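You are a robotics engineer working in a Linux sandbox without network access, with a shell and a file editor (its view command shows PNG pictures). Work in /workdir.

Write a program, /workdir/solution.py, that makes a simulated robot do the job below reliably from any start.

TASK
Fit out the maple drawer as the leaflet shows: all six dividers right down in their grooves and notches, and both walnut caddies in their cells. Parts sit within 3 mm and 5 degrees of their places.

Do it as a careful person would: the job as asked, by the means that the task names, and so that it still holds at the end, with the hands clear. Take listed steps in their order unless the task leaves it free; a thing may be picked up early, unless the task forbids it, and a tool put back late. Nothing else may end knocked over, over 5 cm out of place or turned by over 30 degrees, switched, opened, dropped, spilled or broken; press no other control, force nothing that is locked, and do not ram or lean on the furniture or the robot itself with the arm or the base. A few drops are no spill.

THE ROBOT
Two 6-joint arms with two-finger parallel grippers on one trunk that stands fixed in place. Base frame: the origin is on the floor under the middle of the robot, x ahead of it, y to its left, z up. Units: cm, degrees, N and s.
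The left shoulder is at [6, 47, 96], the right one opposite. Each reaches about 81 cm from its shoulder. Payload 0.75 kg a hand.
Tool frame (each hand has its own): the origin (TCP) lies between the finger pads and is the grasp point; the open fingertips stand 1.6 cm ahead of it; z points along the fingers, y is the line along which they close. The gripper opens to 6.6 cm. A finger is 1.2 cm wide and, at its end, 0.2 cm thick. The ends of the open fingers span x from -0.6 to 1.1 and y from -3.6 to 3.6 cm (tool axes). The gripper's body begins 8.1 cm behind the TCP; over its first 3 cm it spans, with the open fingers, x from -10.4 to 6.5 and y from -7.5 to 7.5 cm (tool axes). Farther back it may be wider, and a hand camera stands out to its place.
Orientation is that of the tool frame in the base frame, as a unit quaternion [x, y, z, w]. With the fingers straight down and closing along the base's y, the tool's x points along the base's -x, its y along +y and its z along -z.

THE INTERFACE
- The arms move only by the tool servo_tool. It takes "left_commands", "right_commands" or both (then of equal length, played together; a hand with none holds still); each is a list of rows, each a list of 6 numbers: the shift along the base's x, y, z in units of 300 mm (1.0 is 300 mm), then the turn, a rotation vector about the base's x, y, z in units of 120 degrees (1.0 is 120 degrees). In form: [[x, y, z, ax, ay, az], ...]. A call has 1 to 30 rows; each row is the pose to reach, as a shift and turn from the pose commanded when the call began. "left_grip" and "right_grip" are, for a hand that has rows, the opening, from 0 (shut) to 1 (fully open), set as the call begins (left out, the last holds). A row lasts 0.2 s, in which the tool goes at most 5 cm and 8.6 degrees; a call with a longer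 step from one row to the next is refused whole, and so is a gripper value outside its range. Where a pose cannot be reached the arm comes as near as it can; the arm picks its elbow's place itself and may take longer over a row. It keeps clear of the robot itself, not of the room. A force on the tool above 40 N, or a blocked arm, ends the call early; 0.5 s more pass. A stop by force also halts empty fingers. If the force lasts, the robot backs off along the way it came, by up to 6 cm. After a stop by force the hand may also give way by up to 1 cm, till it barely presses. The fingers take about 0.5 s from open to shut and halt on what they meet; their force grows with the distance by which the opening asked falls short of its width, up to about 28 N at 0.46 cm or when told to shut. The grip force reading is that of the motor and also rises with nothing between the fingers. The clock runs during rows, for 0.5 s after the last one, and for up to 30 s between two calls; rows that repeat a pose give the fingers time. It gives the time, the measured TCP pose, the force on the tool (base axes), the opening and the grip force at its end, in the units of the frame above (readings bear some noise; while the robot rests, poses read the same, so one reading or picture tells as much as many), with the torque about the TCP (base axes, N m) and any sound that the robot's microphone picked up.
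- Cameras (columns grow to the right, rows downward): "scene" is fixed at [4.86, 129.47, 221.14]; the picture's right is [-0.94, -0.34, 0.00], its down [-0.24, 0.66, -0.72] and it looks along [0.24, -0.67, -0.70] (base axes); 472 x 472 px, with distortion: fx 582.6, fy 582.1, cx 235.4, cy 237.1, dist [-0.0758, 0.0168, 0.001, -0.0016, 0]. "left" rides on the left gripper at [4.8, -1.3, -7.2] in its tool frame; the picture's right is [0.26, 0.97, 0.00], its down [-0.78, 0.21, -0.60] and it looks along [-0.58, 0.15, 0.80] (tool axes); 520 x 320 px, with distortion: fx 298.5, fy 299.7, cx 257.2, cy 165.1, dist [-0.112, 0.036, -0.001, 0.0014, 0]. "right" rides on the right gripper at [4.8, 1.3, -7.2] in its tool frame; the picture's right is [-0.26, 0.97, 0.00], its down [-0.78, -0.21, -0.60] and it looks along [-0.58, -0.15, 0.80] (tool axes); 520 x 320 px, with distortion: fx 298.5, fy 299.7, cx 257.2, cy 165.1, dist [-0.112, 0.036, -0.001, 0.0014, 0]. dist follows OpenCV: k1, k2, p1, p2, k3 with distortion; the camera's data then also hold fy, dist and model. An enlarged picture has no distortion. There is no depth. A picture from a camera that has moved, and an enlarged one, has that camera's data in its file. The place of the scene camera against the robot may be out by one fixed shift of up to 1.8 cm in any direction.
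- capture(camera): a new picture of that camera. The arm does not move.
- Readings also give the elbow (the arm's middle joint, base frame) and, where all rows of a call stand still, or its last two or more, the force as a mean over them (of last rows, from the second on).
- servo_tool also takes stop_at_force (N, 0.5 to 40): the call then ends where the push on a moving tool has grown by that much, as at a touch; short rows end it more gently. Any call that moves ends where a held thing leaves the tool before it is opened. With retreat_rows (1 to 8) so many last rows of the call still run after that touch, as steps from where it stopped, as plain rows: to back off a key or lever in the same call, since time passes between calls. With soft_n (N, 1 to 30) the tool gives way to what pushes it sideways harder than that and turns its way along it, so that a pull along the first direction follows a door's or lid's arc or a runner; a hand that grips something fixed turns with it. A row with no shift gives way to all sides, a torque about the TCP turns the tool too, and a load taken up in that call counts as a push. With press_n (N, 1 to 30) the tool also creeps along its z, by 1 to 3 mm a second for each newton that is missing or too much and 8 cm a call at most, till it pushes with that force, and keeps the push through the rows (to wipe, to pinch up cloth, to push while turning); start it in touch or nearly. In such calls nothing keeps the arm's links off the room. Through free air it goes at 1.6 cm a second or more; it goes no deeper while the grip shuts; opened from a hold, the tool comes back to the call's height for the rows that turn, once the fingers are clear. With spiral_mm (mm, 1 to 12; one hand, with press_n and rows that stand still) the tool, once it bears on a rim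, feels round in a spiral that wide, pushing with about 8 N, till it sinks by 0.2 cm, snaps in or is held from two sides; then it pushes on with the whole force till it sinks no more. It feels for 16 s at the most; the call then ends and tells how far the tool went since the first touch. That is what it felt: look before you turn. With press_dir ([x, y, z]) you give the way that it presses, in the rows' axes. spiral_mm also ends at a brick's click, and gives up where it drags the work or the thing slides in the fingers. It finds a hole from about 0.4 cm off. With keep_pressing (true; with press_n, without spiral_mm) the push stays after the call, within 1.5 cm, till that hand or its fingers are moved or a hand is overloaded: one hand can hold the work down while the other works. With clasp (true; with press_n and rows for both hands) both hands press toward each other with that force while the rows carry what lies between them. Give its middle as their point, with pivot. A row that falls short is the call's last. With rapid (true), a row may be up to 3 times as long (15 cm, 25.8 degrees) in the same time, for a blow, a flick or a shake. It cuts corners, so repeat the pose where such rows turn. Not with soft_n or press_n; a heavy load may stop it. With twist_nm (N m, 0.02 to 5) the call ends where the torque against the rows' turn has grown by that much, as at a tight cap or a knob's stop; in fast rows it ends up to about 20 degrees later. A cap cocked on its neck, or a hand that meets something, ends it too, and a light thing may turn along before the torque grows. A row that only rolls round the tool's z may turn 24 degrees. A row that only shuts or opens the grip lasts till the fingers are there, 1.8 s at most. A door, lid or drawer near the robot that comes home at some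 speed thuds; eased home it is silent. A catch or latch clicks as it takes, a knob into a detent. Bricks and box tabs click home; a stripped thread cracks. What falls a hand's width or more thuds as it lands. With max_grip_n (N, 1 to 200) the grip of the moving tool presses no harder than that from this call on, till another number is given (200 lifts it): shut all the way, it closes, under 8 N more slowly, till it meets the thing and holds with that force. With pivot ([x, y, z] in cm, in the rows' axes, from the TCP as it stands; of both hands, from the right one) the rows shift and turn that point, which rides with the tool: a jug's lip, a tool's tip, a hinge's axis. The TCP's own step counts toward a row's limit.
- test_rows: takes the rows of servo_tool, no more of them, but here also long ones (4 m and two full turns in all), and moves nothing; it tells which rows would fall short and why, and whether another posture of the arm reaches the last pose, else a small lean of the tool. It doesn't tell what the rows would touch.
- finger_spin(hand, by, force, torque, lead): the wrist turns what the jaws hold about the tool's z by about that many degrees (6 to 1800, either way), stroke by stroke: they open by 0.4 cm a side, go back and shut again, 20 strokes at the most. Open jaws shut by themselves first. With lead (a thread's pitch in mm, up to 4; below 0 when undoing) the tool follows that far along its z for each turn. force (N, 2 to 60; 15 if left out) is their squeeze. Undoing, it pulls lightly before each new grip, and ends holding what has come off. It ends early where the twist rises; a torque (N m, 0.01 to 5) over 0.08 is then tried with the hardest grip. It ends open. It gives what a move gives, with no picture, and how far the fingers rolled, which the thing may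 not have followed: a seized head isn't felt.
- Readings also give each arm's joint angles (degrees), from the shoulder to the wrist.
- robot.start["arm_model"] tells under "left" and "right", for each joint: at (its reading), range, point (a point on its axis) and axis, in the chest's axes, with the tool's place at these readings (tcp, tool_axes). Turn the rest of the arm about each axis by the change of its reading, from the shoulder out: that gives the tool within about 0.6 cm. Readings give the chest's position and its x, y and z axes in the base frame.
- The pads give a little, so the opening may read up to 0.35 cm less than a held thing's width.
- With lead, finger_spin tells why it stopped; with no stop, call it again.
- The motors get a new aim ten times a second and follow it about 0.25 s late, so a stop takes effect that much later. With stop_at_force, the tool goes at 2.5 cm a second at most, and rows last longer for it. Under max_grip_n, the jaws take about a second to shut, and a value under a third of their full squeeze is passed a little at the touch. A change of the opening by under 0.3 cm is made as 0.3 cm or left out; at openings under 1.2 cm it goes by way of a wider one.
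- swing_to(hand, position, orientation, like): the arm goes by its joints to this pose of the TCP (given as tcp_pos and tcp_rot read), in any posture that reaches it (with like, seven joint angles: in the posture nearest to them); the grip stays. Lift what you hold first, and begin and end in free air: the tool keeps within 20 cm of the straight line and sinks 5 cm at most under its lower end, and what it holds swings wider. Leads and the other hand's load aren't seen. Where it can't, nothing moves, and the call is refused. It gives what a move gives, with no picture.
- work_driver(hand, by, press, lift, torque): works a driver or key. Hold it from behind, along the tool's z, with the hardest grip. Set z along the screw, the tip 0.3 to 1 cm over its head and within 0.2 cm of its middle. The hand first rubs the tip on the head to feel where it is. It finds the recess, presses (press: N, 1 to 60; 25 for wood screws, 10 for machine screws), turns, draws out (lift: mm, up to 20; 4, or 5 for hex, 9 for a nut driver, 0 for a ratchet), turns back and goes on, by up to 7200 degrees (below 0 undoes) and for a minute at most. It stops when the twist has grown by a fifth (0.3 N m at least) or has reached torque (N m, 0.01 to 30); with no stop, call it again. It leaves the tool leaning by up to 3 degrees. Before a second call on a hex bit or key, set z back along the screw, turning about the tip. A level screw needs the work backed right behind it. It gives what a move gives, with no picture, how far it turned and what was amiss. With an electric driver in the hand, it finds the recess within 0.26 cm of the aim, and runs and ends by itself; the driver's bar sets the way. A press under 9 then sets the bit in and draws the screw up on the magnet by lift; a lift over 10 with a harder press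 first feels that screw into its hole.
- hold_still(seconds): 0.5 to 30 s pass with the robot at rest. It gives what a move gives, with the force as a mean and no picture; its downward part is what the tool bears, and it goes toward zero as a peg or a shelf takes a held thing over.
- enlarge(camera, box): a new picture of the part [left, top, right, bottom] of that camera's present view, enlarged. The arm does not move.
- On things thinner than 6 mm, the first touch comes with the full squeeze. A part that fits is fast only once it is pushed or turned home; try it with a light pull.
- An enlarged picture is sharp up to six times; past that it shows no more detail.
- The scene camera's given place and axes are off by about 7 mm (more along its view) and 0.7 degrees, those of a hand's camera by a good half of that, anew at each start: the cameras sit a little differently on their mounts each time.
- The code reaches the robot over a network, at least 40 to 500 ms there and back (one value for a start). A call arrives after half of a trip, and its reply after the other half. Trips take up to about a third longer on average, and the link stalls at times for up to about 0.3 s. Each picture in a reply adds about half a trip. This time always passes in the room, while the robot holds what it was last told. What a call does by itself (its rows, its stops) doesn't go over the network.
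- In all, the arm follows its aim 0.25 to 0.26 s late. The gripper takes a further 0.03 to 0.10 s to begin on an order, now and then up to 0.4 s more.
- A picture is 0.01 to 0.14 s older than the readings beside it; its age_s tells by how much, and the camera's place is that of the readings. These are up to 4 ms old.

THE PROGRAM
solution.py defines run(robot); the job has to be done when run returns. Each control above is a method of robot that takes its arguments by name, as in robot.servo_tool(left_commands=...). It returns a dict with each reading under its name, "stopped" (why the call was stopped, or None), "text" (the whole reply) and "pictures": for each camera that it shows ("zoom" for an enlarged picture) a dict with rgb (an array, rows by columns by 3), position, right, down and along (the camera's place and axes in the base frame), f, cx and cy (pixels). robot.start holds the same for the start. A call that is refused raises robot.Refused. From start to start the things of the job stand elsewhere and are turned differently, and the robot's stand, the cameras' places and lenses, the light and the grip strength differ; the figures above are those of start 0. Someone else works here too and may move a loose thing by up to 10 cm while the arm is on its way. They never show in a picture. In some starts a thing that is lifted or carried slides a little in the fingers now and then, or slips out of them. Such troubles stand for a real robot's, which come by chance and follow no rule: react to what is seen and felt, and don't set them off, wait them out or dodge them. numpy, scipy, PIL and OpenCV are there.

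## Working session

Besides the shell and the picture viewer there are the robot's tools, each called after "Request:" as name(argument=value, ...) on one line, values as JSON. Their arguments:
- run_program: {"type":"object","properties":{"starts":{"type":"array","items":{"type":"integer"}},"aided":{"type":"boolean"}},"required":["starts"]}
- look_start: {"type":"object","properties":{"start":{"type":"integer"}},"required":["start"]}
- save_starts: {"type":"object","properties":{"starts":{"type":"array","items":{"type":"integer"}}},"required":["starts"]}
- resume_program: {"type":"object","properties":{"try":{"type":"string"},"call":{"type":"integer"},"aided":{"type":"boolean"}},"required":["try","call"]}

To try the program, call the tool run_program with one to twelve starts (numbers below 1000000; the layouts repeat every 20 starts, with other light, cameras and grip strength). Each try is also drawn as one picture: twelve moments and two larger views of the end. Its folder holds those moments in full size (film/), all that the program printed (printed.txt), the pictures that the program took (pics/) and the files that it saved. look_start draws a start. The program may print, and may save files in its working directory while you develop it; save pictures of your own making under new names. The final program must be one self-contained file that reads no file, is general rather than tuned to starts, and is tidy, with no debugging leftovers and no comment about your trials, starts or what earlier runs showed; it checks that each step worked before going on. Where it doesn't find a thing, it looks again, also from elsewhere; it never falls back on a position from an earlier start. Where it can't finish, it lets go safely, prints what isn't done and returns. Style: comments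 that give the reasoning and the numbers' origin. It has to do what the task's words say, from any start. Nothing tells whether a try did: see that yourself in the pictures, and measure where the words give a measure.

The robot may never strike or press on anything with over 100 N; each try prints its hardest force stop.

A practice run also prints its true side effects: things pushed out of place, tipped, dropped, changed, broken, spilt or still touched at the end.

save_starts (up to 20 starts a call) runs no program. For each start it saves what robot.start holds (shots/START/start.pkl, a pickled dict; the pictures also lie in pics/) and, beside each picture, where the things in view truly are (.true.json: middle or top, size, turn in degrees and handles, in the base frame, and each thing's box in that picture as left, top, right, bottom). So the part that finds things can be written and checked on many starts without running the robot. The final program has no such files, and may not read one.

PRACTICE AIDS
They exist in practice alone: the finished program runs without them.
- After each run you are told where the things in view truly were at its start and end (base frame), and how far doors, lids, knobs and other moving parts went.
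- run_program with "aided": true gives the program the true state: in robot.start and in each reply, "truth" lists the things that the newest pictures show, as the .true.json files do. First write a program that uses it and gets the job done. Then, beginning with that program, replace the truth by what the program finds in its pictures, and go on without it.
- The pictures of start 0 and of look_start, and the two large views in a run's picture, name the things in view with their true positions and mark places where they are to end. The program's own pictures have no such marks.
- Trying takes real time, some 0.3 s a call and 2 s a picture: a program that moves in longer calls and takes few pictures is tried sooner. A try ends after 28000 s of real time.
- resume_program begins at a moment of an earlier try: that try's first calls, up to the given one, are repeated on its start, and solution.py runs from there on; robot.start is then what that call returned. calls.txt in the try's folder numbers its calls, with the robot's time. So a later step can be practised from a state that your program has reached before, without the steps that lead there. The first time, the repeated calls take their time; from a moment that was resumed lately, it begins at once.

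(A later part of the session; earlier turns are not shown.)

Request:
run_program(starts=[42,52,58,67,80,81,84,86,88,91,93,96], aided=true)

```text
start 42: the program ran to its end; ended at 1532 s after 674 calls; force stops 0; side effects: none; picture: runs/023_start42/film.png
truly, at the start (base frame, cm): four-notch divider middle [36.5, 31.0, 77.7], turned 0.0 degrees; long two-notch divider middle [36.5, 36.5, 77.7], turned 0.0 degrees; cross divider middle [36.5, -14.0, 77.7], turned 0.0 degrees; short divider middle [36.5, -25.0, 77.7], turned 0.0 degrees; walnut caddy middle [29.0, 50.1, 78.0], turned 70.0 degrees; cross divider middle [36.5, -19.5, 77.7], turned 0.0 degrees; short divider middle [36.5, -30.5, 77.7], turned 0.0 degrees; walnut caddy middle [41.0, 44.8, 78.0], turned 60.0 degrees; maple drawer middle [36.5, 8.5, 78.4], turned -90.0 degrees; drawer kit board middle [36.5, 8.5, 75.2], turned -90.0 degrees
truly, at the end (base frame, cm): four-notch divider middle [32.3, 8.5, 78.3], turned -90.0 degrees; long two-notch divider middle [42.5, 8.5, 78.3], turned 90.0 degrees; cross divider middle [36.5, 13.5, 78.3], turned 0.0 degrees; short divider middle [28.9, 18.6, 78.3], turned 0.0 degrees; walnut caddy middle [45.6, 18.8, 78.6], turned 90.0 degrees; cross divider middle [36.4, 3.3, 78.3], turned 0.0 degrees; short divider middle [28.8, -1.7, 78.3], turned 0.0 degrees; walnut caddy middle [45.8, -2.0, 78.6], turned -90.0 degrees; purple t-shirt middle [53.7, -50.8, 78.4], its own corners (two of the hem, then the upper outer ends) [[54.5, -60.2, 74.3], [51.9, -49.8, 74.2], [66.6, -58.9, 75.2], [47.8, -57.7, 74.1]], the middle of its top edge [56.9, -39.8, 74.5], 12% lying open; polishing cloth middle [54.9, 62.5, 76.6], its own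 corners [[60.7, 70.1, 74.4], [56.5, 60.5, 74.2], [45.4, 69.9, 74.4], [65.0, 57.7, 75.1]], 21% lying open
While practising: drop of two-notch divider at 0.33 call 66
Trying again: the two-notch divider has left the fingers.
While practising: drop of cross divider at 0.17 call 218
Trying again: the cross divider has left the fingers.
While practising: drop of caddy at 0.15 call 615
Trying again: the caddy has left the fingers.
The drawer is fitted out.
real 3409 cpu 491 calls 674

start 52: the program ran to its end; ended at 1125 s after 546 calls; force stops 0; side effects: insert caddy1 is still touched; picture: runs/023_start52/film.png
truly, at the start (base frame, cm): four-notch divider middle [51.5, 21.0, 77.7], turned 0.0 degrees; long two-notch divider middle [51.5, 26.5, 77.7], turned 0.0 degrees; cross divider middle [51.5, -24.0, 77.7], turned 0.0 degrees; short divider middle [51.5, -35.0, 77.7], turned 0.0 degrees; walnut caddy middle [46.9, 44.1, 77.7], turned 120.0 degrees; cross divider middle [51.5, -29.5, 77.7], turned 0.0 degrees; short divider middle [51.5, -40.5, 77.7], turned 0.0 degrees; walnut caddy middle [58.2, 39.0, 78.0], turned -34.0 degrees; maple drawer middle [51.5, -1.5, 78.4], turned -90.0 degrees; drawer kit board middle [51.5, -1.5, 75.2], turned -90.0 degrees
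truly, at the end (base frame, cm): four-notch divider middle [47.4, -1.4, 78.3], turned -90.0 degrees; long two-notch divider middle [57.6, -1.5, 78.3], turned 90.0 degrees; cross divider middle [51.5, 3.6, 78.3], turned 0.0 degrees; short divider middle [44.0, 8.7, 78.3], turned 0.0 degrees; walnut caddy middle [46.9, 44.2, 77.7], turned 120.0 degrees; cross divider middle [51.5, -6.6, 78.3], turned 0.0 degrees; short divider middle [43.9, -11.6, 78.3], turned 0.0 degrees; walnut caddy middle [30.5, 47.8, 105.7], turned 91.0 degrees
While practising: drop of two-notch divider at 0.13 call 68
Trying again: the two-notch divider has left the fingers.
While practising: drop of short divider at 0.15 call 327
Trying again: the short divider has left the fingers.
While practising: drop of short divider at 0.14 call 437
Trying again: the short divider has left the fingers.
While practising: drop of caddy at 0.16 call 522
Trying again: row 1 steps farther than a row can; nothing moved.
Trying again: row 1 steps farther than a row can; nothing moved.
Trying again: row 1 steps farther than a row can; nothing moved.
Trying again: row 1 steps farther than a row can; nothing moved.
Trying again: row 1 steps farther than a row can; nothing moved.
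Trying again: row 1 steps farther than a row can; nothing moved.
Trying again: row 1 steps farther than a row can; nothing moved.
Trying again: row 1 steps farther than a row can; nothing moved.
Trying again: row 1 steps farther than a row can; nothing moved.
Trying again: row 1 steps farther than a row can; nothing moved.
Trying again: row 1 steps farther than a row can; nothing moved.
Trying again: row 1 steps farther than a row can; nothing moved.
Trying again: row 1 steps farther than a row can; nothing moved.
Trying again: row 1 steps farther than a row can; nothing moved.
Trying again: row 1 steps farther than a row can; nothing moved.
Trying again: row 1 steps farther than a row can; nothing moved.
Trying again: row 1 steps farther than a row can; nothing moved.
Trying again: row 1 steps farther than a row can; nothing moved.
Trying again: row 1 steps farther than a row can; nothing moved.
Trying again: row 1 steps farther than a row can; nothing moved.
Giving up: the caddy could not be put in its place.
While clearing away: row 1 steps farther than a row can; nothing moved.
Not in place: caddy, caddy.
real 2381 cpu 228 calls 525

start 58: the program ran to its end; ended at 715 s after 269 calls; force stops 0; side effects: insert rail front on the floor; picture: runs/023_start58/film.png
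truly, at the start (base frame, cm): four-notch divider middle [51.5, 21.0, 77.7], turned 0.0 degrees; long two-notch divider middle [51.5, 26.5, 77.7], turned 0.0 degrees; cross divider middle [51.5, -24.0, 77.7], turned 0.0 degrees; short divider middle [51.5, -35.0, 77.7], turned 0.0 degrees; walnut caddy middle [42.8, 35.7, 78.0], turned 60.0 degrees; cross divider middle [51.5, -29.5, 77.7], turned 0.0 degrees; short divider middle [51.5, -40.5, 77.7], turned 0.0 degrees; walnut caddy middle [60.3, 40.0, 78.0], turned 38.0 degrees; maple drawer middle [51.5, -1.5, 78.4], turned -90.0 degrees; drawer kit board middle [51.5, -1.5, 75.2], turned -90.0 degrees
truly, at the end (base frame, cm): four-notch divider middle [26.1, -6.1, 2.3], turned 59.0 degrees; long two-notch divider middle [57.6, -1.6, 78.3], turned -90.0 degrees; cross divider middle [51.5, -24.0, 77.7], turned 0.0 degrees; short divider middle [51.5, -35.0, 77.7], turned 0.0 degrees; walnut caddy middle [42.8, 35.7, 78.0], turned 60.0 degrees; cross divider middle [51.5, -29.5, 77.7], turned 0.0 degrees; short divider middle [51.5, -40.5, 77.7], turned 0.0 degrees; walnut caddy middle [60.3, 40.0, 78.0], turned 38.0 degrees
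Trying again: the two-notch divider has left the fingers.
While practising: drop of four-notch divider at 0.39 call 174
Trying again: the four-notch divider has left the fingers.
Trying again: a four-notch divider is nowhere to be seen.
Trying again: a four-notch divider is nowhere to be seen.
Trying again: a four-notch divider is nowhere to be seen.
Trying again: no camera gets to look there.
Trying again: no camera gets to look there.
Trying again: no camera gets to look there.
Trying again: no camera gets to look there.
Trying again: no camera gets to look there.
Trying again: no camera gets to look there.
Trying again: no camera gets to look there.
Trying again: no camera gets to look there.
Trying again: no camera gets to look there.
Trying again: no camera gets to look there.
Trying again: no camera gets to look there.
Trying again: no camera gets to look there.
Trying again: no camera gets to look there.
Trying again: no camera gets to look there.
Trying again: no camera gets to look there.
Trying again: no camera gets to look there.
Giving up: the four-notch divider could not be put in its place.
Not in place: four-notch divider, cross divider, cross divider, short divider, short divider, caddy, caddy.
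real 1604 cpu 242 calls 269

start 67: the program ran to its end; ended at 1370 s after 808 calls; force stops 0; side effects: none; picture: runs/023_start67/film.png
truly, at the start (base frame, cm): four-notch divider middle [41.5, 31.0, 77.7], turned 0.0 degrees; long two-notch divider middle [41.5, 36.5, 77.7], turned 0.0 degrees; cross divider middle [41.5, -14.0, 77.7], turned 0.0 degrees; short divider middle [41.5, -25.0, 77.7], turned 0.0 degrees; walnut caddy middle [34.8, 53.2, 77.9], turned 75.0 degrees; cross divider middle [41.5, -19.5, 77.7], turned 0.0 degrees; short divider middle [41.5, -30.5, 77.7], turned 0.0 degrees; walnut caddy middle [49.5, 48.6, 78.0], turned 16.0 degrees; maple drawer middle [41.5, 8.5, 78.4], turned -90.0 degrees; drawer kit board middle [41.5, 8.5, 75.2], turned -90.0 degrees; polishing cloth middle [59.9, 62.5, 76.6], its own corners [[65.7, 70.1, 74.4], [61.5, 60.5, 74.2], [50.4, 69.9, 74.4], [70.0, 57.7, 75.1]], 21% lying open; drawer leaflet middle [74.2, 4.2, 87.3], turned -93.0 degrees
truly, at the end (base frame, cm): four-notch divider middle [37.3, 8.5, 78.3], turned -90.0 degrees; long two-notch divider middle [47.5, 8.5, 78.3], turned -90.0 degrees; cross divider middle [41.4, 13.5, 78.3], turned 0.0 degrees; short divider middle [33.8, 18.6, 78.3], turned 0.0 degrees; walnut caddy middle [50.8, 18.9, 78.6], turned 90.0 degrees; cross divider middle [41.4, 3.4, 78.3], turned 0.0 degrees; short divider middle [33.9, -1.7, 78.3], turned 0.0 degrees; walnut caddy middle [50.8, -1.9, 78.6], turned -89.0 degrees; purple t-shirt middle [58.7, -50.8, 78.4], its own corners (two of the hem, then the upper outer ends) [[59.5, -60.2, 74.3], [56.9, -49.8, 74.2], [71.6, -58.9, 75.2], [52.8, -57.7, 74.1]], the middle of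 its top edge [61.9, -39.8, 74.5], 12% lying open; polishing cloth middle [59.9, 62.5, 76.6], its own corners [[65.7, 70.1, 74.4], [61.5, 60.5, 74.2], [50.4, 69.9, 74.4], [70.0, 57.7, 75.1]], 21% lying open
While practising: drop of two-notch divider at 0.21 call 68
Trying again: the two-notch divider has left the fingers.
While practising: drop of short divider at 0.17 call 568
Trying again: the short divider has left the fingers.
The drawer is fitted out.
real 3027 cpu 364 calls 808

start 80: the program ran to its end; ended at 1450 s after 738 calls; force stops 0; side effects: none; picture: runs/023_start80/film.png
truly, at the start (base frame, cm): four-notch divider middle [51.5, 21.0, 77.7], turned 0.0 degrees; long two-notch divider middle [51.5, 26.5, 77.7], turned 0.0 degrees; cross divider middle [51.5, -24.0, 77.7], turned 0.0 degrees; short divider middle [51.5, -35.0, 77.7], turned 0.0 degrees; walnut caddy middle [46.6, 38.0, 78.0], turned 57.0 degrees; cross divider middle [51.5, -29.5, 77.7], turned 0.0 degrees; short divider middle [51.5, -40.5, 77.7], turned 0.0 degrees; walnut caddy middle [62.0, 35.3, 78.0], turned -86.0 degrees; maple drawer middle [51.5, -1.5, 78.4], turned -90.0 degrees; drawer kit board middle [51.5, -1.5, 75.2], turned -90.0 degrees
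truly, at the end (base frame, cm): four-notch divider middle [47.4, -1.5, 78.3], turned -90.0 degrees; long two-notch divider middle [57.5, -1.5, 78.3], turned -90.0 degrees; cross divider middle [51.4, 3.6, 78.3], turned 0.0 degrees; short divider middle [43.9, 8.6, 78.3], turned 0.0 degrees; walnut caddy middle [60.8, 8.9, 78.6], turned -90.0 degrees; cross divider middle [51.5, -6.6, 78.3], turned 0.0 degrees; short divider middle [43.8, -11.8, 78.3], turned 0.0 degrees; walnut caddy middle [60.7, -11.8, 78.6], turned 90.0 degrees
While practising: drop of short divider at 0.11 call 312
Trying again: the short divider has left the fingers.
While practising: drop of short divider at 0.26 call 427
Trying again: the short divider has left the fingers.
Trying again: the caddy is not where it was.
While practising: drop of caddy at 0.15 call 567
Trying again: the caddy has left the fingers.
The drawer is fitted out.
real 2874 cpu 257 calls 738

start 81: the program ran to its end; ended at 1095 s after 614 calls; force stops 0; side effects: none; picture: runs/023_start81/film.png
truly, at the start (base frame, cm): four-notch divider middle [41.5, 21.0, 77.7], turned 0.0 degrees; long two-notch divider middle [41.5, 26.5, 77.7], turned 0.0 degrees; cross divider middle [41.5, -24.0, 77.7], turned 0.0 degrees; short divider middle [41.5, -35.0, 77.7], turned 0.0 degrees; walnut caddy middle [33.3, 36.6, 78.0], turned 150.0 degrees; cross divider middle [41.5, -29.5, 77.7], turned 0.0 degrees; short divider middle [41.5, -40.5, 77.7], turned 0.0 degrees; walnut caddy middle [57.2, 36.0, 78.0], turned -149.0 degrees; maple drawer middle [41.5, -1.5, 78.4], turned -90.0 degrees; drawer kit board middle [41.5, -1.5, 75.2], turned -90.0 degrees
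truly, at the end (base frame, cm): four-notch divider middle [37.4, -1.5, 78.3], turned -90.0 degrees; long two-notch divider middle [47.5, -1.5, 78.3], turned 90.0 degrees; cross divider middle [41.5, 3.6, 78.3], turned 0.0 degrees; short divider middle [33.9, 8.7, 78.3], turned 0.0 degrees; walnut caddy middle [50.8, 8.9, 78.6], turned 89.0 degrees; cross divider middle [41.5, -6.6, 78.3], turned 0.0 degrees; short divider middle [34.0, -11.7, 78.3], turned 0.0 degrees; walnut caddy middle [50.9, -11.8, 78.6], turned 90.0 degrees; purple t-shirt middle [58.7, -60.8, 78.4], its own corners (two of the hem, then the upper outer ends) [[59.5, -70.2, 74.3], [56.9, -59.8, 74.2], [71.6, -68.9, 75.2], [52.8, -67.7, 74.1]], the middle of its top edge [61.9, -49.8, 74.5], 12% lying open; polishing cloth middle [59.9, 52.5, 76.6], its own corners [[65.7, 60.1, 74.4], [61.5, 50.5, 74.2], [50.4, 59.9, 74.4], [70.0, 47.7, 75.1]], 21% lying open
While practising: drop of short divider at 0.12 call 316
Trying again: the short divider has left the fingers.
While practising: drop of short divider at 0.28 call 390
Trying again: the short divider has left the fingers.
The drawer is fitted out.
real 2265 cpu 196 calls 614

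start 84: the program ran to its end; ended at 972 s after 565 calls; force stops 0; side effects: none; picture: runs/023_start84/film.png
truly, at the start (base frame, cm): four-notch divider middle [36.5, 21.0, 77.7], turned 0.0 degrees; long two-notch divider middle [36.5, 26.5, 77.7], turned 0.0 degrees; cross divider middle [36.5, -24.0, 77.7], turned 0.0 degrees; short divider middle [36.5, -35.0, 77.7], turned 0.0 degrees; walnut caddy middle [39.0, 34.2, 78.0], turned -43.0 degrees; cross divider middle [36.5, -29.5, 77.7], turned 0.0 degrees; short divider middle [36.5, -40.5, 77.7], turned 0.0 degrees; walnut caddy middle [50.7, 34.8, 78.0], turned 121.0 degrees; maple drawer middle [36.5, -1.5, 78.4], turned -90.0 degrees; drawer kit board middle [36.5, -1.5, 75.2], turned -90.0 degrees
truly, at the end (base frame, cm): four-notch divider middle [32.4, -1.6, 78.3], turned -90.0 degrees; long two-notch divider middle [42.6, -1.5, 78.3], turned 90.0 degrees; cross divider middle [36.5, 3.6, 78.3], turned 0.0 degrees; short divider middle [28.8, 8.6, 78.3], turned 0.0 degrees; walnut caddy middle [45.8, 8.9, 78.6], turned -90.0 degrees; cross divider middle [36.5, -6.6, 78.3], turned 0.0 degrees; short divider middle [28.9, -11.7, 78.3], turned 0.0 degrees; walnut caddy middle [45.8, -11.9, 78.6], turned -90.0 degrees; purple t-shirt middle [53.7, -60.8, 78.4], its own corners (two of the hem, then the upper outer ends) [[54.5, -70.2, 74.3], [51.9, -59.8, 74.2], [66.6, -68.9, 75.2], [47.8, -67.7, 74.1]], the middle of its top edge [56.9, -49.8, 74.5], 12% lying open; polishing cloth middle [54.9, 52.5, 76.6], its own corners [[60.7, 60.1, 74.4], [56.5, 50.5, 74.2], [45.4, 59.9, 74.4], [65.0, 47.7, 75.1]], 21% lying open
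While practising: drop of short divider at 0.04 call 356
Trying again: the short divider has left the fingers.
The drawer is fitted out.
real 2187 cpu 217 calls 565

start 86: the program ran to its end; ended at 1969 s after 793 calls; force stops 0; side effects: none; picture: runs/023_start86/film.png
truly, at the start (base frame, cm): four-notch divider middle [36.5, 36.0, 77.7], turned 0.0 degrees; long two-notch divider middle [36.5, 41.5, 77.7], turned 0.0 degrees; cross divider middle [36.5, -9.0, 77.7], turned 0.0 degrees; short divider middle [36.5, -20.0, 77.7], turned 0.0 degrees; walnut caddy middle [30.1, 49.4, 78.0], turned 45.0 degrees; cross divider middle [36.5, -14.5, 77.7], turned 0.0 degrees; short divider middle [36.5, -25.5, 77.7], turned 0.0 degrees; walnut caddy middle [44.2, 54.5, 78.0], turned -80.0 degrees; maple drawer middle [36.5, 13.5, 78.4], turned -90.0 degrees; drawer kit board middle [36.5, 13.5, 75.2], turned -90.0 degrees; drawer leaflet middle [68.9, 8.3, 87.3], turned -97.0 degrees
truly, at the end (base frame, cm): four-notch divider middle [32.4, 13.5, 78.3], turned -90.0 degrees; long two-notch divider middle [42.6, 13.5, 78.3], turned 90.0 degrees; cross divider middle [36.5, 18.6, 78.3], turned 0.0 degrees; short divider middle [29.0, 23.7, 78.3], turned 0.0 degrees; walnut caddy middle [46.0, 23.8, 78.6], turned 90.0 degrees; cross divider middle [36.5, 8.4, 78.3], turned 0.0 degrees; short divider middle [29.0, 3.3, 78.3], turned 0.0 degrees; walnut caddy middle [45.8, 3.1, 78.6], turned 90.0 degrees; purple t-shirt middle [53.7, -45.8, 78.4], its own corners (two of the hem, then the upper outer ends) [[54.5, -55.2, 74.3], [51.9, -44.8, 74.2], [66.6, -53.9, 75.2], [47.8, -52.7, 74.1]], the middle of its top edge [56.9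, -34.8, 74.5], 12% lying open; polishing cloth middle [54.9, 67.5, 76.6], its own corners [[60.7, 75.1, 74.4], [56.5, 65.5, 74.2], [45.4, 74.9, 74.4], [65.0, 62.7, 75.1]], 21% lying open
While practising: drop of two-notch divider at 0.28 call 69
Trying again: the two-notch divider has left the fingers.
Trying again: the four-notch divider is not where it was.
While practising: drop of cross divider at 0.22 call 228
Trying again: the cross divider has left the fingers.
Trying again: no hand gets at the cross divider.
While practising: drop of short divider at 0.31 call 512
Trying again: the short divider has left the fingers.
The drawer is fitted out.
real 4673 cpu 1036 calls 793

start 88: the program ran to its end; ended at 1358 s after 646 calls; force stops 0; side effects: none; picture: runs/023_start88/film.png
truly, at the start (base frame, cm): four-notch divider middle [36.5, 26.0, 77.7], turned 0.0 degrees; long two-notch divider middle [36.5, 31.5, 77.7], turned 0.0 degrees; cross divider middle [36.5, -19.0, 77.7], turned 0.0 degrees; short divider middle [36.5, -30.0, 77.7], turned 0.0 degrees; walnut caddy middle [30.3, 44.2, 78.0], turned -125.0 degrees; cross divider middle [36.5, -24.5, 77.7], turned 0.0 degrees; short divider middle [36.5, -35.5, 77.7], turned 0.0 degrees; walnut caddy middle [47.0, 39.8, 78.0], turned -5.0 degrees; maple drawer middle [36.5, 3.5, 78.4], turned -90.0 degrees; drawer kit board middle [36.5, 3.5, 75.2], turned -90.0 degrees; drawer leaflet middle [70.4, -8.3, 87.3], turned -104.0 degrees
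truly, at the end (base frame, cm): four-notch divider middle [32.4, 3.6, 78.3], turned -90.0 degrees; long two-notch divider middle [42.6, 3.5, 78.3], turned -90.0 degrees; cross divider middle [36.4, 8.7, 78.3], turned 0.0 degrees; short divider middle [28.9, 13.7, 78.3], turned 0.0 degrees; walnut caddy middle [45.8, 13.8, 78.6], turned -90.0 degrees; cross divider middle [36.5, -1.6, 78.3], turned 0.0 degrees; short divider middle [28.9, -6.6, 78.3], turned 0.0 degrees; walnut caddy middle [45.9, -6.8, 78.6], turned -90.0 degrees; purple t-shirt middle [53.7, -55.8, 78.4], its own corners (two of the hem, then the upper outer ends) [[54.5, -65.2, 74.3], [51.9, -54.8, 74.2], [66.6, -63.9, 75.2], [47.8, -62.7, 74.1]], the middle of its top edge [56.9, -44.8, 74.5], 12% lying open; polishing cloth middle [54.9, 57.5, 76.6], its own corners [[60.7, 65.1, 74.4], [56.5, 55.5, 74.2], [45.4, 64.9, 74.4], [65.0, 52.7, 75.1]], 21% lying open
Trying again: the two-notch divider has left the fingers.
While practising: drop of cross divider at 0.18 call 272
Trying again: the cross divider has left the fingers.
Trying again: the caddy is not where it was.
Trying again: the caddy has left the fingers.
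The drawer is fitted out.
real 2747 cpu 218 calls 646

start 91: the program ran to its end; ended at 1158 s after 652 calls; force stops 0; side effects: none; picture: runs/023_start91/film.png
truly, at the start (base frame, cm): four-notch divider middle [36.5, 16.0, 77.7], turned 0.0 degrees; long two-notch divider middle [36.5, 21.5, 77.7], turned 0.0 degrees; cross divider middle [36.5, -29.0, 77.7], turned 0.0 degrees; short divider middle [36.5, -40.0, 77.7], turned 0.0 degrees; walnut caddy middle [30.2, 33.9, 78.0], turned -71.0 degrees; cross divider middle [36.5, -34.5, 77.7], turned 0.0 degrees; short divider middle [36.5, -45.5, 77.7], turned 0.0 degrees; walnut caddy middle [41.9, 33.4, 78.0], turned 142.0 degrees; maple drawer middle [36.5, -6.5, 78.4], turned -90.0 degrees; drawer kit board middle [36.5, -6.5, 75.2], turned -90.0 degrees; drawer leaflet middle [70.1, -22.1, 87.3], turned -104.0 degrees
truly, at the end (base frame, cm): four-notch divider middle [32.4, -6.5, 78.3], turned -90.0 degrees; long two-notch divider middle [42.6, -6.5, 78.3], turned 90.0 degrees; cross divider middle [36.5, -1.4, 78.3], turned 0.0 degrees; short divider middle [28.9, 3.7, 78.3], turned 0.0 degrees; walnut caddy middle [45.7, 3.8, 78.6], turned 90.0 degrees; cross divider middle [36.4, -11.6, 78.3], turned 0.0 degrees; short divider middle [28.9, -16.7, 78.3], turned 0.0 degrees; walnut caddy middle [45.9, -16.8, 78.6], turned -91.0 degrees; polishing cloth middle [54.9, 47.5, 76.6], its own corners [[60.7, 55.1, 74.4], [56.5, 45.5, 74.2], [45.4, 54.9, 74.4], [65.0, 42.7, 75.1]], 21% lying open; purple t-shirt middle [53.7, -65.8, 78.4], its own corners (two of the hem, then the upper outer ends) [[54.5, -75.2, 74.3], [51.9, -64.8, 74.2], [66.6, -73.9, 75.2],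 [47.8, -72.7, 74.1]], the middle of its top edge [56.9, -54.8, 74.5], 12% lying open
While practising: drop of two-notch divider at 0.23 call 70
Trying again: the two-notch divider has left the fingers.
While practising: drop of short divider at 0.24 call 369
Trying again: the short divider has left the fingers.
While practising: drop of caddy at 0.14 call 579
Trying again: the caddy has left the fingers.
The drawer is fitted out.
real 2488 cpu 242 calls 652

start 93: the program ran to its end; ended at 1239 s after 703 calls; force stops 0; side effects: none; picture: runs/023_start93/film.png
truly, at the start (base frame, cm): four-notch divider middle [36.5, 36.0, 77.7], turned 0.0 degrees; long two-notch divider middle [36.5, 41.5, 77.7], turned 0.0 degrees; cross divider middle [36.5, -9.0, 77.7], turned 0.0 degrees; short divider middle [36.5, -20.0, 77.7], turned 0.0 degrees; walnut caddy middle [31.0, 55.0, 78.0], turned 160.0 degrees; cross divider middle [36.5, -14.5, 77.7], turned 0.0 degrees; short divider middle [36.5, -25.5, 77.7], turned 0.0 degrees; walnut caddy middle [50.4, 51.8, 78.0], turned 28.0 degrees; maple drawer middle [36.5, 13.5, 78.4], turned -90.0 degrees; drawer kit board middle [36.5, 13.5, 75.2], turned -90.0 degrees; drawer leaflet middle [64.1, 15.1, 87.3], turned -91.0 degrees
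truly, at the end (base frame, cm): four-notch divider middle [32.3, 13.5, 78.3], turned -90.0 degrees; long two-notch divider middle [42.5, 13.5, 78.3], turned 90.0 degrees; cross divider middle [36.5, 18.6, 78.3], turned 0.0 degrees; short divider middle [28.9, 23.7, 78.3], turned 0.0 degrees; walnut caddy middle [45.8, 23.9, 78.6], turned 90.0 degrees; cross divider middle [36.4, 8.4, 78.3], turned 0.0 degrees; short divider middle [28.8, 3.3, 78.3], turned 0.0 degrees; walnut caddy middle [45.8, 3.1, 78.6], turned 90.0 degrees; purple t-shirt middle [53.7, -45.8, 78.4], its own corners (two of the hem, then the upper outer ends) [[54.5, -55.2, 74.3], [51.9, -44.8, 74.2], [66.6, -53.9, 75.2], [47.8, -52.7, 74.1]], the middle of its top edge [56.9, -34.8, 74.5], 12% lying open; polishing cloth middle [54.9, 67.5, 76.6], its own corners [[60.7, 75.1, 74.4], [56.5, 65.5, 74.2], [45.4, 74.9, 74.4], [65.0, 62.7, 75.1]], 21% lying open
While practising: drop of two-notch divider at 0.2 call 66
Trying again: the two-notch divider has left the fingers.
While practising: drop of short divider at 0.14 call 461
Trying again: the short divider has left the fingers.
While practising: drop of caddy at 0.39 call 568
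Trying again: the caddy has left the fingers.
The drawer is fitted out.
real 2597 cpu 220 calls 703

start 96: the program ran to its end; ended at 1444 s after 652 calls; force stops 0; side effects: none; picture: runs/023_start96/film.png
truly, at the start (base frame, cm): four-notch divider middle [41.5, 26.0, 77.7], turned 0.0 degrees; long two-notch divider middle [41.5, 31.5, 77.7], turned 0.0 degrees; cross divider middle [41.5, -19.0, 77.7], turned 0.0 degrees; short divider middle [41.5, -30.0, 77.7], turned 0.0 degrees; walnut caddy middle [33.2, 43.5, 78.0], turned -86.0 degrees; cross divider middle [41.5, -24.5, 77.7], turned 0.0 degrees; short divider middle [41.5, -35.5, 77.7], turned 0.0 degrees; walnut caddy middle [51.1, 40.4, 78.0], turned 100.0 degrees; maple drawer middle [41.5, 3.5, 78.4], turned -90.0 degrees; drawer kit board middle [41.5, 3.5, 75.2], turned -90.0 degrees; drawer leaflet middle [75.0, 2.5, 87.3], turned -89.0 degrees
truly, at the end (base frame, cm): four-notch divider middle [37.4, 3.5, 78.3], turned -90.0 degrees; long two-notch divider middle [47.5, 3.5, 78.3], turned 90.0 degrees; cross divider middle [41.5, 8.6, 78.3], turned 0.0 degrees; short divider middle [34.0, 13.7, 78.3], turned 0.0 degrees; walnut caddy middle [50.7, 13.8, 78.6], turned -90.0 degrees; cross divider middle [41.5, -1.6, 78.3], turned 0.0 degrees; short divider middle [34.0, -6.7, 78.3], turned 0.0 degrees; walnut caddy middle [50.8, -6.9, 78.6], turned -90.0 degrees; purple t-shirt middle [58.7, -55.8, 78.4], its own corners (two of the hem, then the upper outer ends) [[59.5, -65.2, 74.3], [56.9, -54.8, 74.2], [71.6, -63.9, 75.2], [52.8, -62.7, 74.1]], the middle of its top edge [61.9, -44.8, 74.5], 12% lying open; polishing cloth middle [59.9, 57.5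, 76.6], its own corners [[65.7, 65.1, 74.4], [61.5, 55.5, 74.2], [50.4, 64.9, 74.4], [70.0, 52.7, 75.1]], 21% lying open
While practising: drop of two-notch divider at 0.33 call 66
Trying again: the two-notch divider has left the fingers.
While practising: drop of short divider at 0.33 call 428
Trying again: the short divider has left the fingers.
Trying again: the caddy has left the fingers.
The drawer is fitted out.
real 2923 cpu 246 calls 652
```

```bash
cd /workdir; cp dev/clean21.py solution.py; F='^  look\|^   colour\|^@'; echo == 52; grep -v "$F" runs/023_start52/dbg.txt | tail -n 36 | uniq | cut -c1-220; tail -n 6 runs/023_start52/calls.txt | cut -c1-400; echo == 58;  grep -v "$F" runs/023_start58/dbg.txt | head -n 36 | cut -c1-200; grep -h "^leaflet" runs/023*/dbg.txt
```

```text
== 52
While practising: drop of short divider at 0.14 call 437
Trying again: the short divider has left the fingers.
   edges 47 3 of 3 [ 51.49 -38.17  77.6 ] xyz [-0.19 -0.02 -0.41] [-84. -10.  45.  21.  13.  25.  47.  21.  13.  26.  46.  21.  13.  27.  45.  20.  12.  24.  46.  46.  46.  46.  27.]
   truth [52.3, -36.7, 77.7] 1.0 0 [75.2, 80.2] rec 6 drawer [51.51 -2.87 75.16]
short divider cost 0.0 right [0.4 0.  4. ] [ 0.  0. -1.] 0.6 [ -7.6 -10.2   0.6] from [  0.85 -35.3   -0.04] daring 0.0 449
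   opening 0.5 [-0.61  0.42  0.49  0.09 -0.24 -0.08]
   flips [62. 30. 36. 29.]
   left at [ 0.24  0.15 -0.08 -0.33  0.41  0.06]
checkpoint 6 at call 512
caddy cost 9.4 left [-1.13  0.    4.46] [ 0.34  0.   -0.94] 0.8 [-4.1  5.1  5.6] from [ 6.73 40.51  0.08] daring 0.0 512
   opening 0.69 [ 0.86 -0.31  2.07 -0.02 -0.31 -0.27]
While practising: drop of caddy at 0.16 call 522
Trying again: row 1 steps farther than a row can; nothing moved.
Giving up: the caddy could not be put in its place.
While clearing away: row 1 steps farther than a row can; nothing moved.
Not in place: caddy, caddy.
real 2381 cpu 228 calls 525
520 1075.5 s servo_tool
521 1078.4 s servo_tool
522 1081.8 s servo_tool
523 1085.5 s servo_tool
524 1120.5 s servo_tool
525 1124.5 s servo_tool
== 58
leaflet [29.48 -8.72 -1.2   0.    0.   -5.35] 2.326970534891327
   edges 72 3 of 3 [43.39 35.2  77.53] xyz [ -0.48  -0.39 -30.24] [-166.   69.  -43.  -38.  -49.   68.  -44.  -38.  -49.   63.  -52.  -36.  -46.   69.  -42.  -42.  -48.   72.   71.   71.   63.  -45.]
   truth [42.8, 35.7, 78.0] 60.0 0 [75.2, 80.8] rec 1 drawer [52.07 -2.02 75.18]
   edges 82 3 of 3 [60.94 39.52 77.51] xyz [  0.21  -0.17 -52.15] [-165.   79.  -37.  -26.  -49.   81.  -37.  -25.  -49.   76.   10.  -30.  -49.   79.  -49.  -24.  -40.   82.   79.   81.   82.  -38.]
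   truth [60.3, 40.0, 78.0] 38.0 0 [75.2, 80.8] rec 2 drawer [52.07 -2.02 75.18]
kit [52.06 -2.04 75.17  0.    0.   -0.  ]
checkpoint 0 at call 60
two-notch divider cost 12.5 left [-9.47  0.    4.28] [ 0.71  0.   -0.71] 0.6 [6.1 0.  0.6] from [-0.01 27.99 -0.02] daring 0.0 60
   opening 0.52 [ 1.98 -0.22 -0.45 -0.42  0.07  0.39]
The left arm: stopped in row 5 (left hand): the held thing left the tool; the commanded pose is now the measured one
Trying again: the two-notch divider has left the fingers.
   edges 86 3 of 3 [51.4  23.26 76.75] xyz [86.5  -0.47  0.15] [-150.  -32.  -31.   86.   34.   33.   82.   81.   37.   33.   69.   83.   40.   31.   76.   82.   36.   21.   68.   82.   74.   78.   80
   truth [50.9, 23.8, 76.7] 0.0 90 [76.4, 77.0] rec 3 drawer [51.99 -2.05 75.2 ]
two-notch divider cost 10.5 left [17.33  1.21  1.79] [ 0.45 -0.8   0.41] 0.0 [-9.62 27.78  1.38] from [-0.62 27.81  1.38] daring 0.0 79
   edges 106 3 of 3 [44.03 23.26 76.73] xyz [90.17 -0.07  0.18] [ 19. 105.  48.  49.  96. 106.  49.  49.  96. 106.  48.  49.  95. 105.  48.  49.  95. 106. 106. 106. 106.  96.]
   truth [43.6, 23.8, 76.7] 0.0 90 [76.4, 77.0] rec 4 drawer [51.97 -2.02 75.19]
two-notch divider cost 10.3 left [-9.9  0.4  2.5] [ 0. -1.  0.] 5.0 None from [-7.95 27.78  1.54] daring 0.0 94
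   opening 4.88 [ 0.5   0.08  1.48  0.06  0.13 -0.03]
   flips [159.  99.  96. 157.]
two-notch divider cost 6.5 right [7.83 0.   3.77] [-0.57  0.   -0.82] 0.6 [6.1 0.  0.6] from [-8.01 27.69  9.86] daring 0.0 110
   rendezvous 3.6340503164466864 2144 [58.03 -8.43 89.27]
   opening 0.52 [-0.97 -0.05  2.55 -0.11  0.12  0.35]
   flips [135.  95.  94. 133.]
   left at [ 0.29 -0.22  0.03  0.11 -0.15 -0.01]
checkpoint 1 at call 165
four-notch divider cost 1.6 left [-1.89  0.    4.17] [ 0.42  0.   -0.91] 0.6 [-4.1  0.   0.6] from [-0.   22.49 -0.01] daring 0.0 165
   opening 0.52 [ 0.17  0.07  0.45  0.31 -0.07 -0.18]
While practising: drop of four-notch divider at 0.39 call 174
Trying again: the four-notch divider has left the fingers.
   edges -0 0 of 3 [ 25.77  -1.37 113.16] xyz [ -9.19  -6.61 -50.13] [   -0.  -146.  -116. -1017. -1016. -1014. -1011. -1373. -1377. -1377. -1373. -1575. -1582. -1582. -1581. -1567. -1569. -1572. -156
   truth [26.1, -6.1, 2.3] 58.0 28 [0.0, 4.7] rec 5 drawer [52.36 -2.3  74.84]
   edges -52 0 of 4 [ 25.58  -1.25 112.93] xyz [ -9.31  -6.58 -51.12] [  -54.  -185.  -146. -1873. -1882. -1882. -1882. -1441. -1445. -1446. -1447.  -866.  -861.  -867.  -867.  -624.  -630.  -631.  -6
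   truth [26.1, -6.1, 2.3] 58.0 28 [0.0, 4.7] rec 6 drawer [52.35 -2.3  74.84]
   edges -52 0 of 5 [ 25.53  -1.24 112.93] xyz [ -9.3   -6.59 -51.08] [  -54.  -266.  -250. -1235. -1241. -1242. -1242.  -803.  -806.  -806.  -805.  -877.  -876.  -881.  -881.  -609.  -613.  -615.  -6
   truth [26.1, -6.1, 2.3] 59.0 28 [0.0, 4.7] rec 7 drawer [52.3  -2.27 74.84]
   edges -162 0 of 6 [ 25.83  -1.41 113.42] xyz [ -9.15  -6.28 -50.7 ] [-162. -268. -257. -977. -981. -981. -980. -924. -927. -926. -926. -861. -860. -860. -863. -799. -801. -804. -803. -166. -265. -2
leaflet [33.06  7.35 -1.2   0.   -0.   10.14] 3.53343524615867
leaflet [ 34.1   10.38  -1.2    0.    -0.   -16.51] 2.589131607335491
leaflet [29.48 -8.72 -1.2   0.    0.   -5.35] 2.326970534891327
leaflet [32.96 -4.37 -1.2  -0.    0.   -2.91] 2.7037037037037037
leaflet [32.88  7.21 -1.2   0.    0.   -8.92] 1.978189028420357
leaflet [35.07  1.48 -1.2   0.   -0.   18.4 ] 2.1811803549319024
leaflet [34.96 -9.74 -1.2  -0.    0.   20.84] 1.951603852987936
leaflet [32.49 -5.36 -1.2   0.    0.   -6.18] 2.5653219342773177
leaflet [ 34.01 -11.98  -1.2    0.    -0.   -13.97] 2.7467139978892834
leaflet [ 33.8  -15.46  -1.2    0.    -0.   -14.  ] 1.9252665128036048
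leaflet [27.57  1.58 -1.2  -0.   -0.   -0.38] 2.1152538984406237
leaflet [33.82 -1.03 -1.2   0.    0.    1.32] 2.5915086081120515
```

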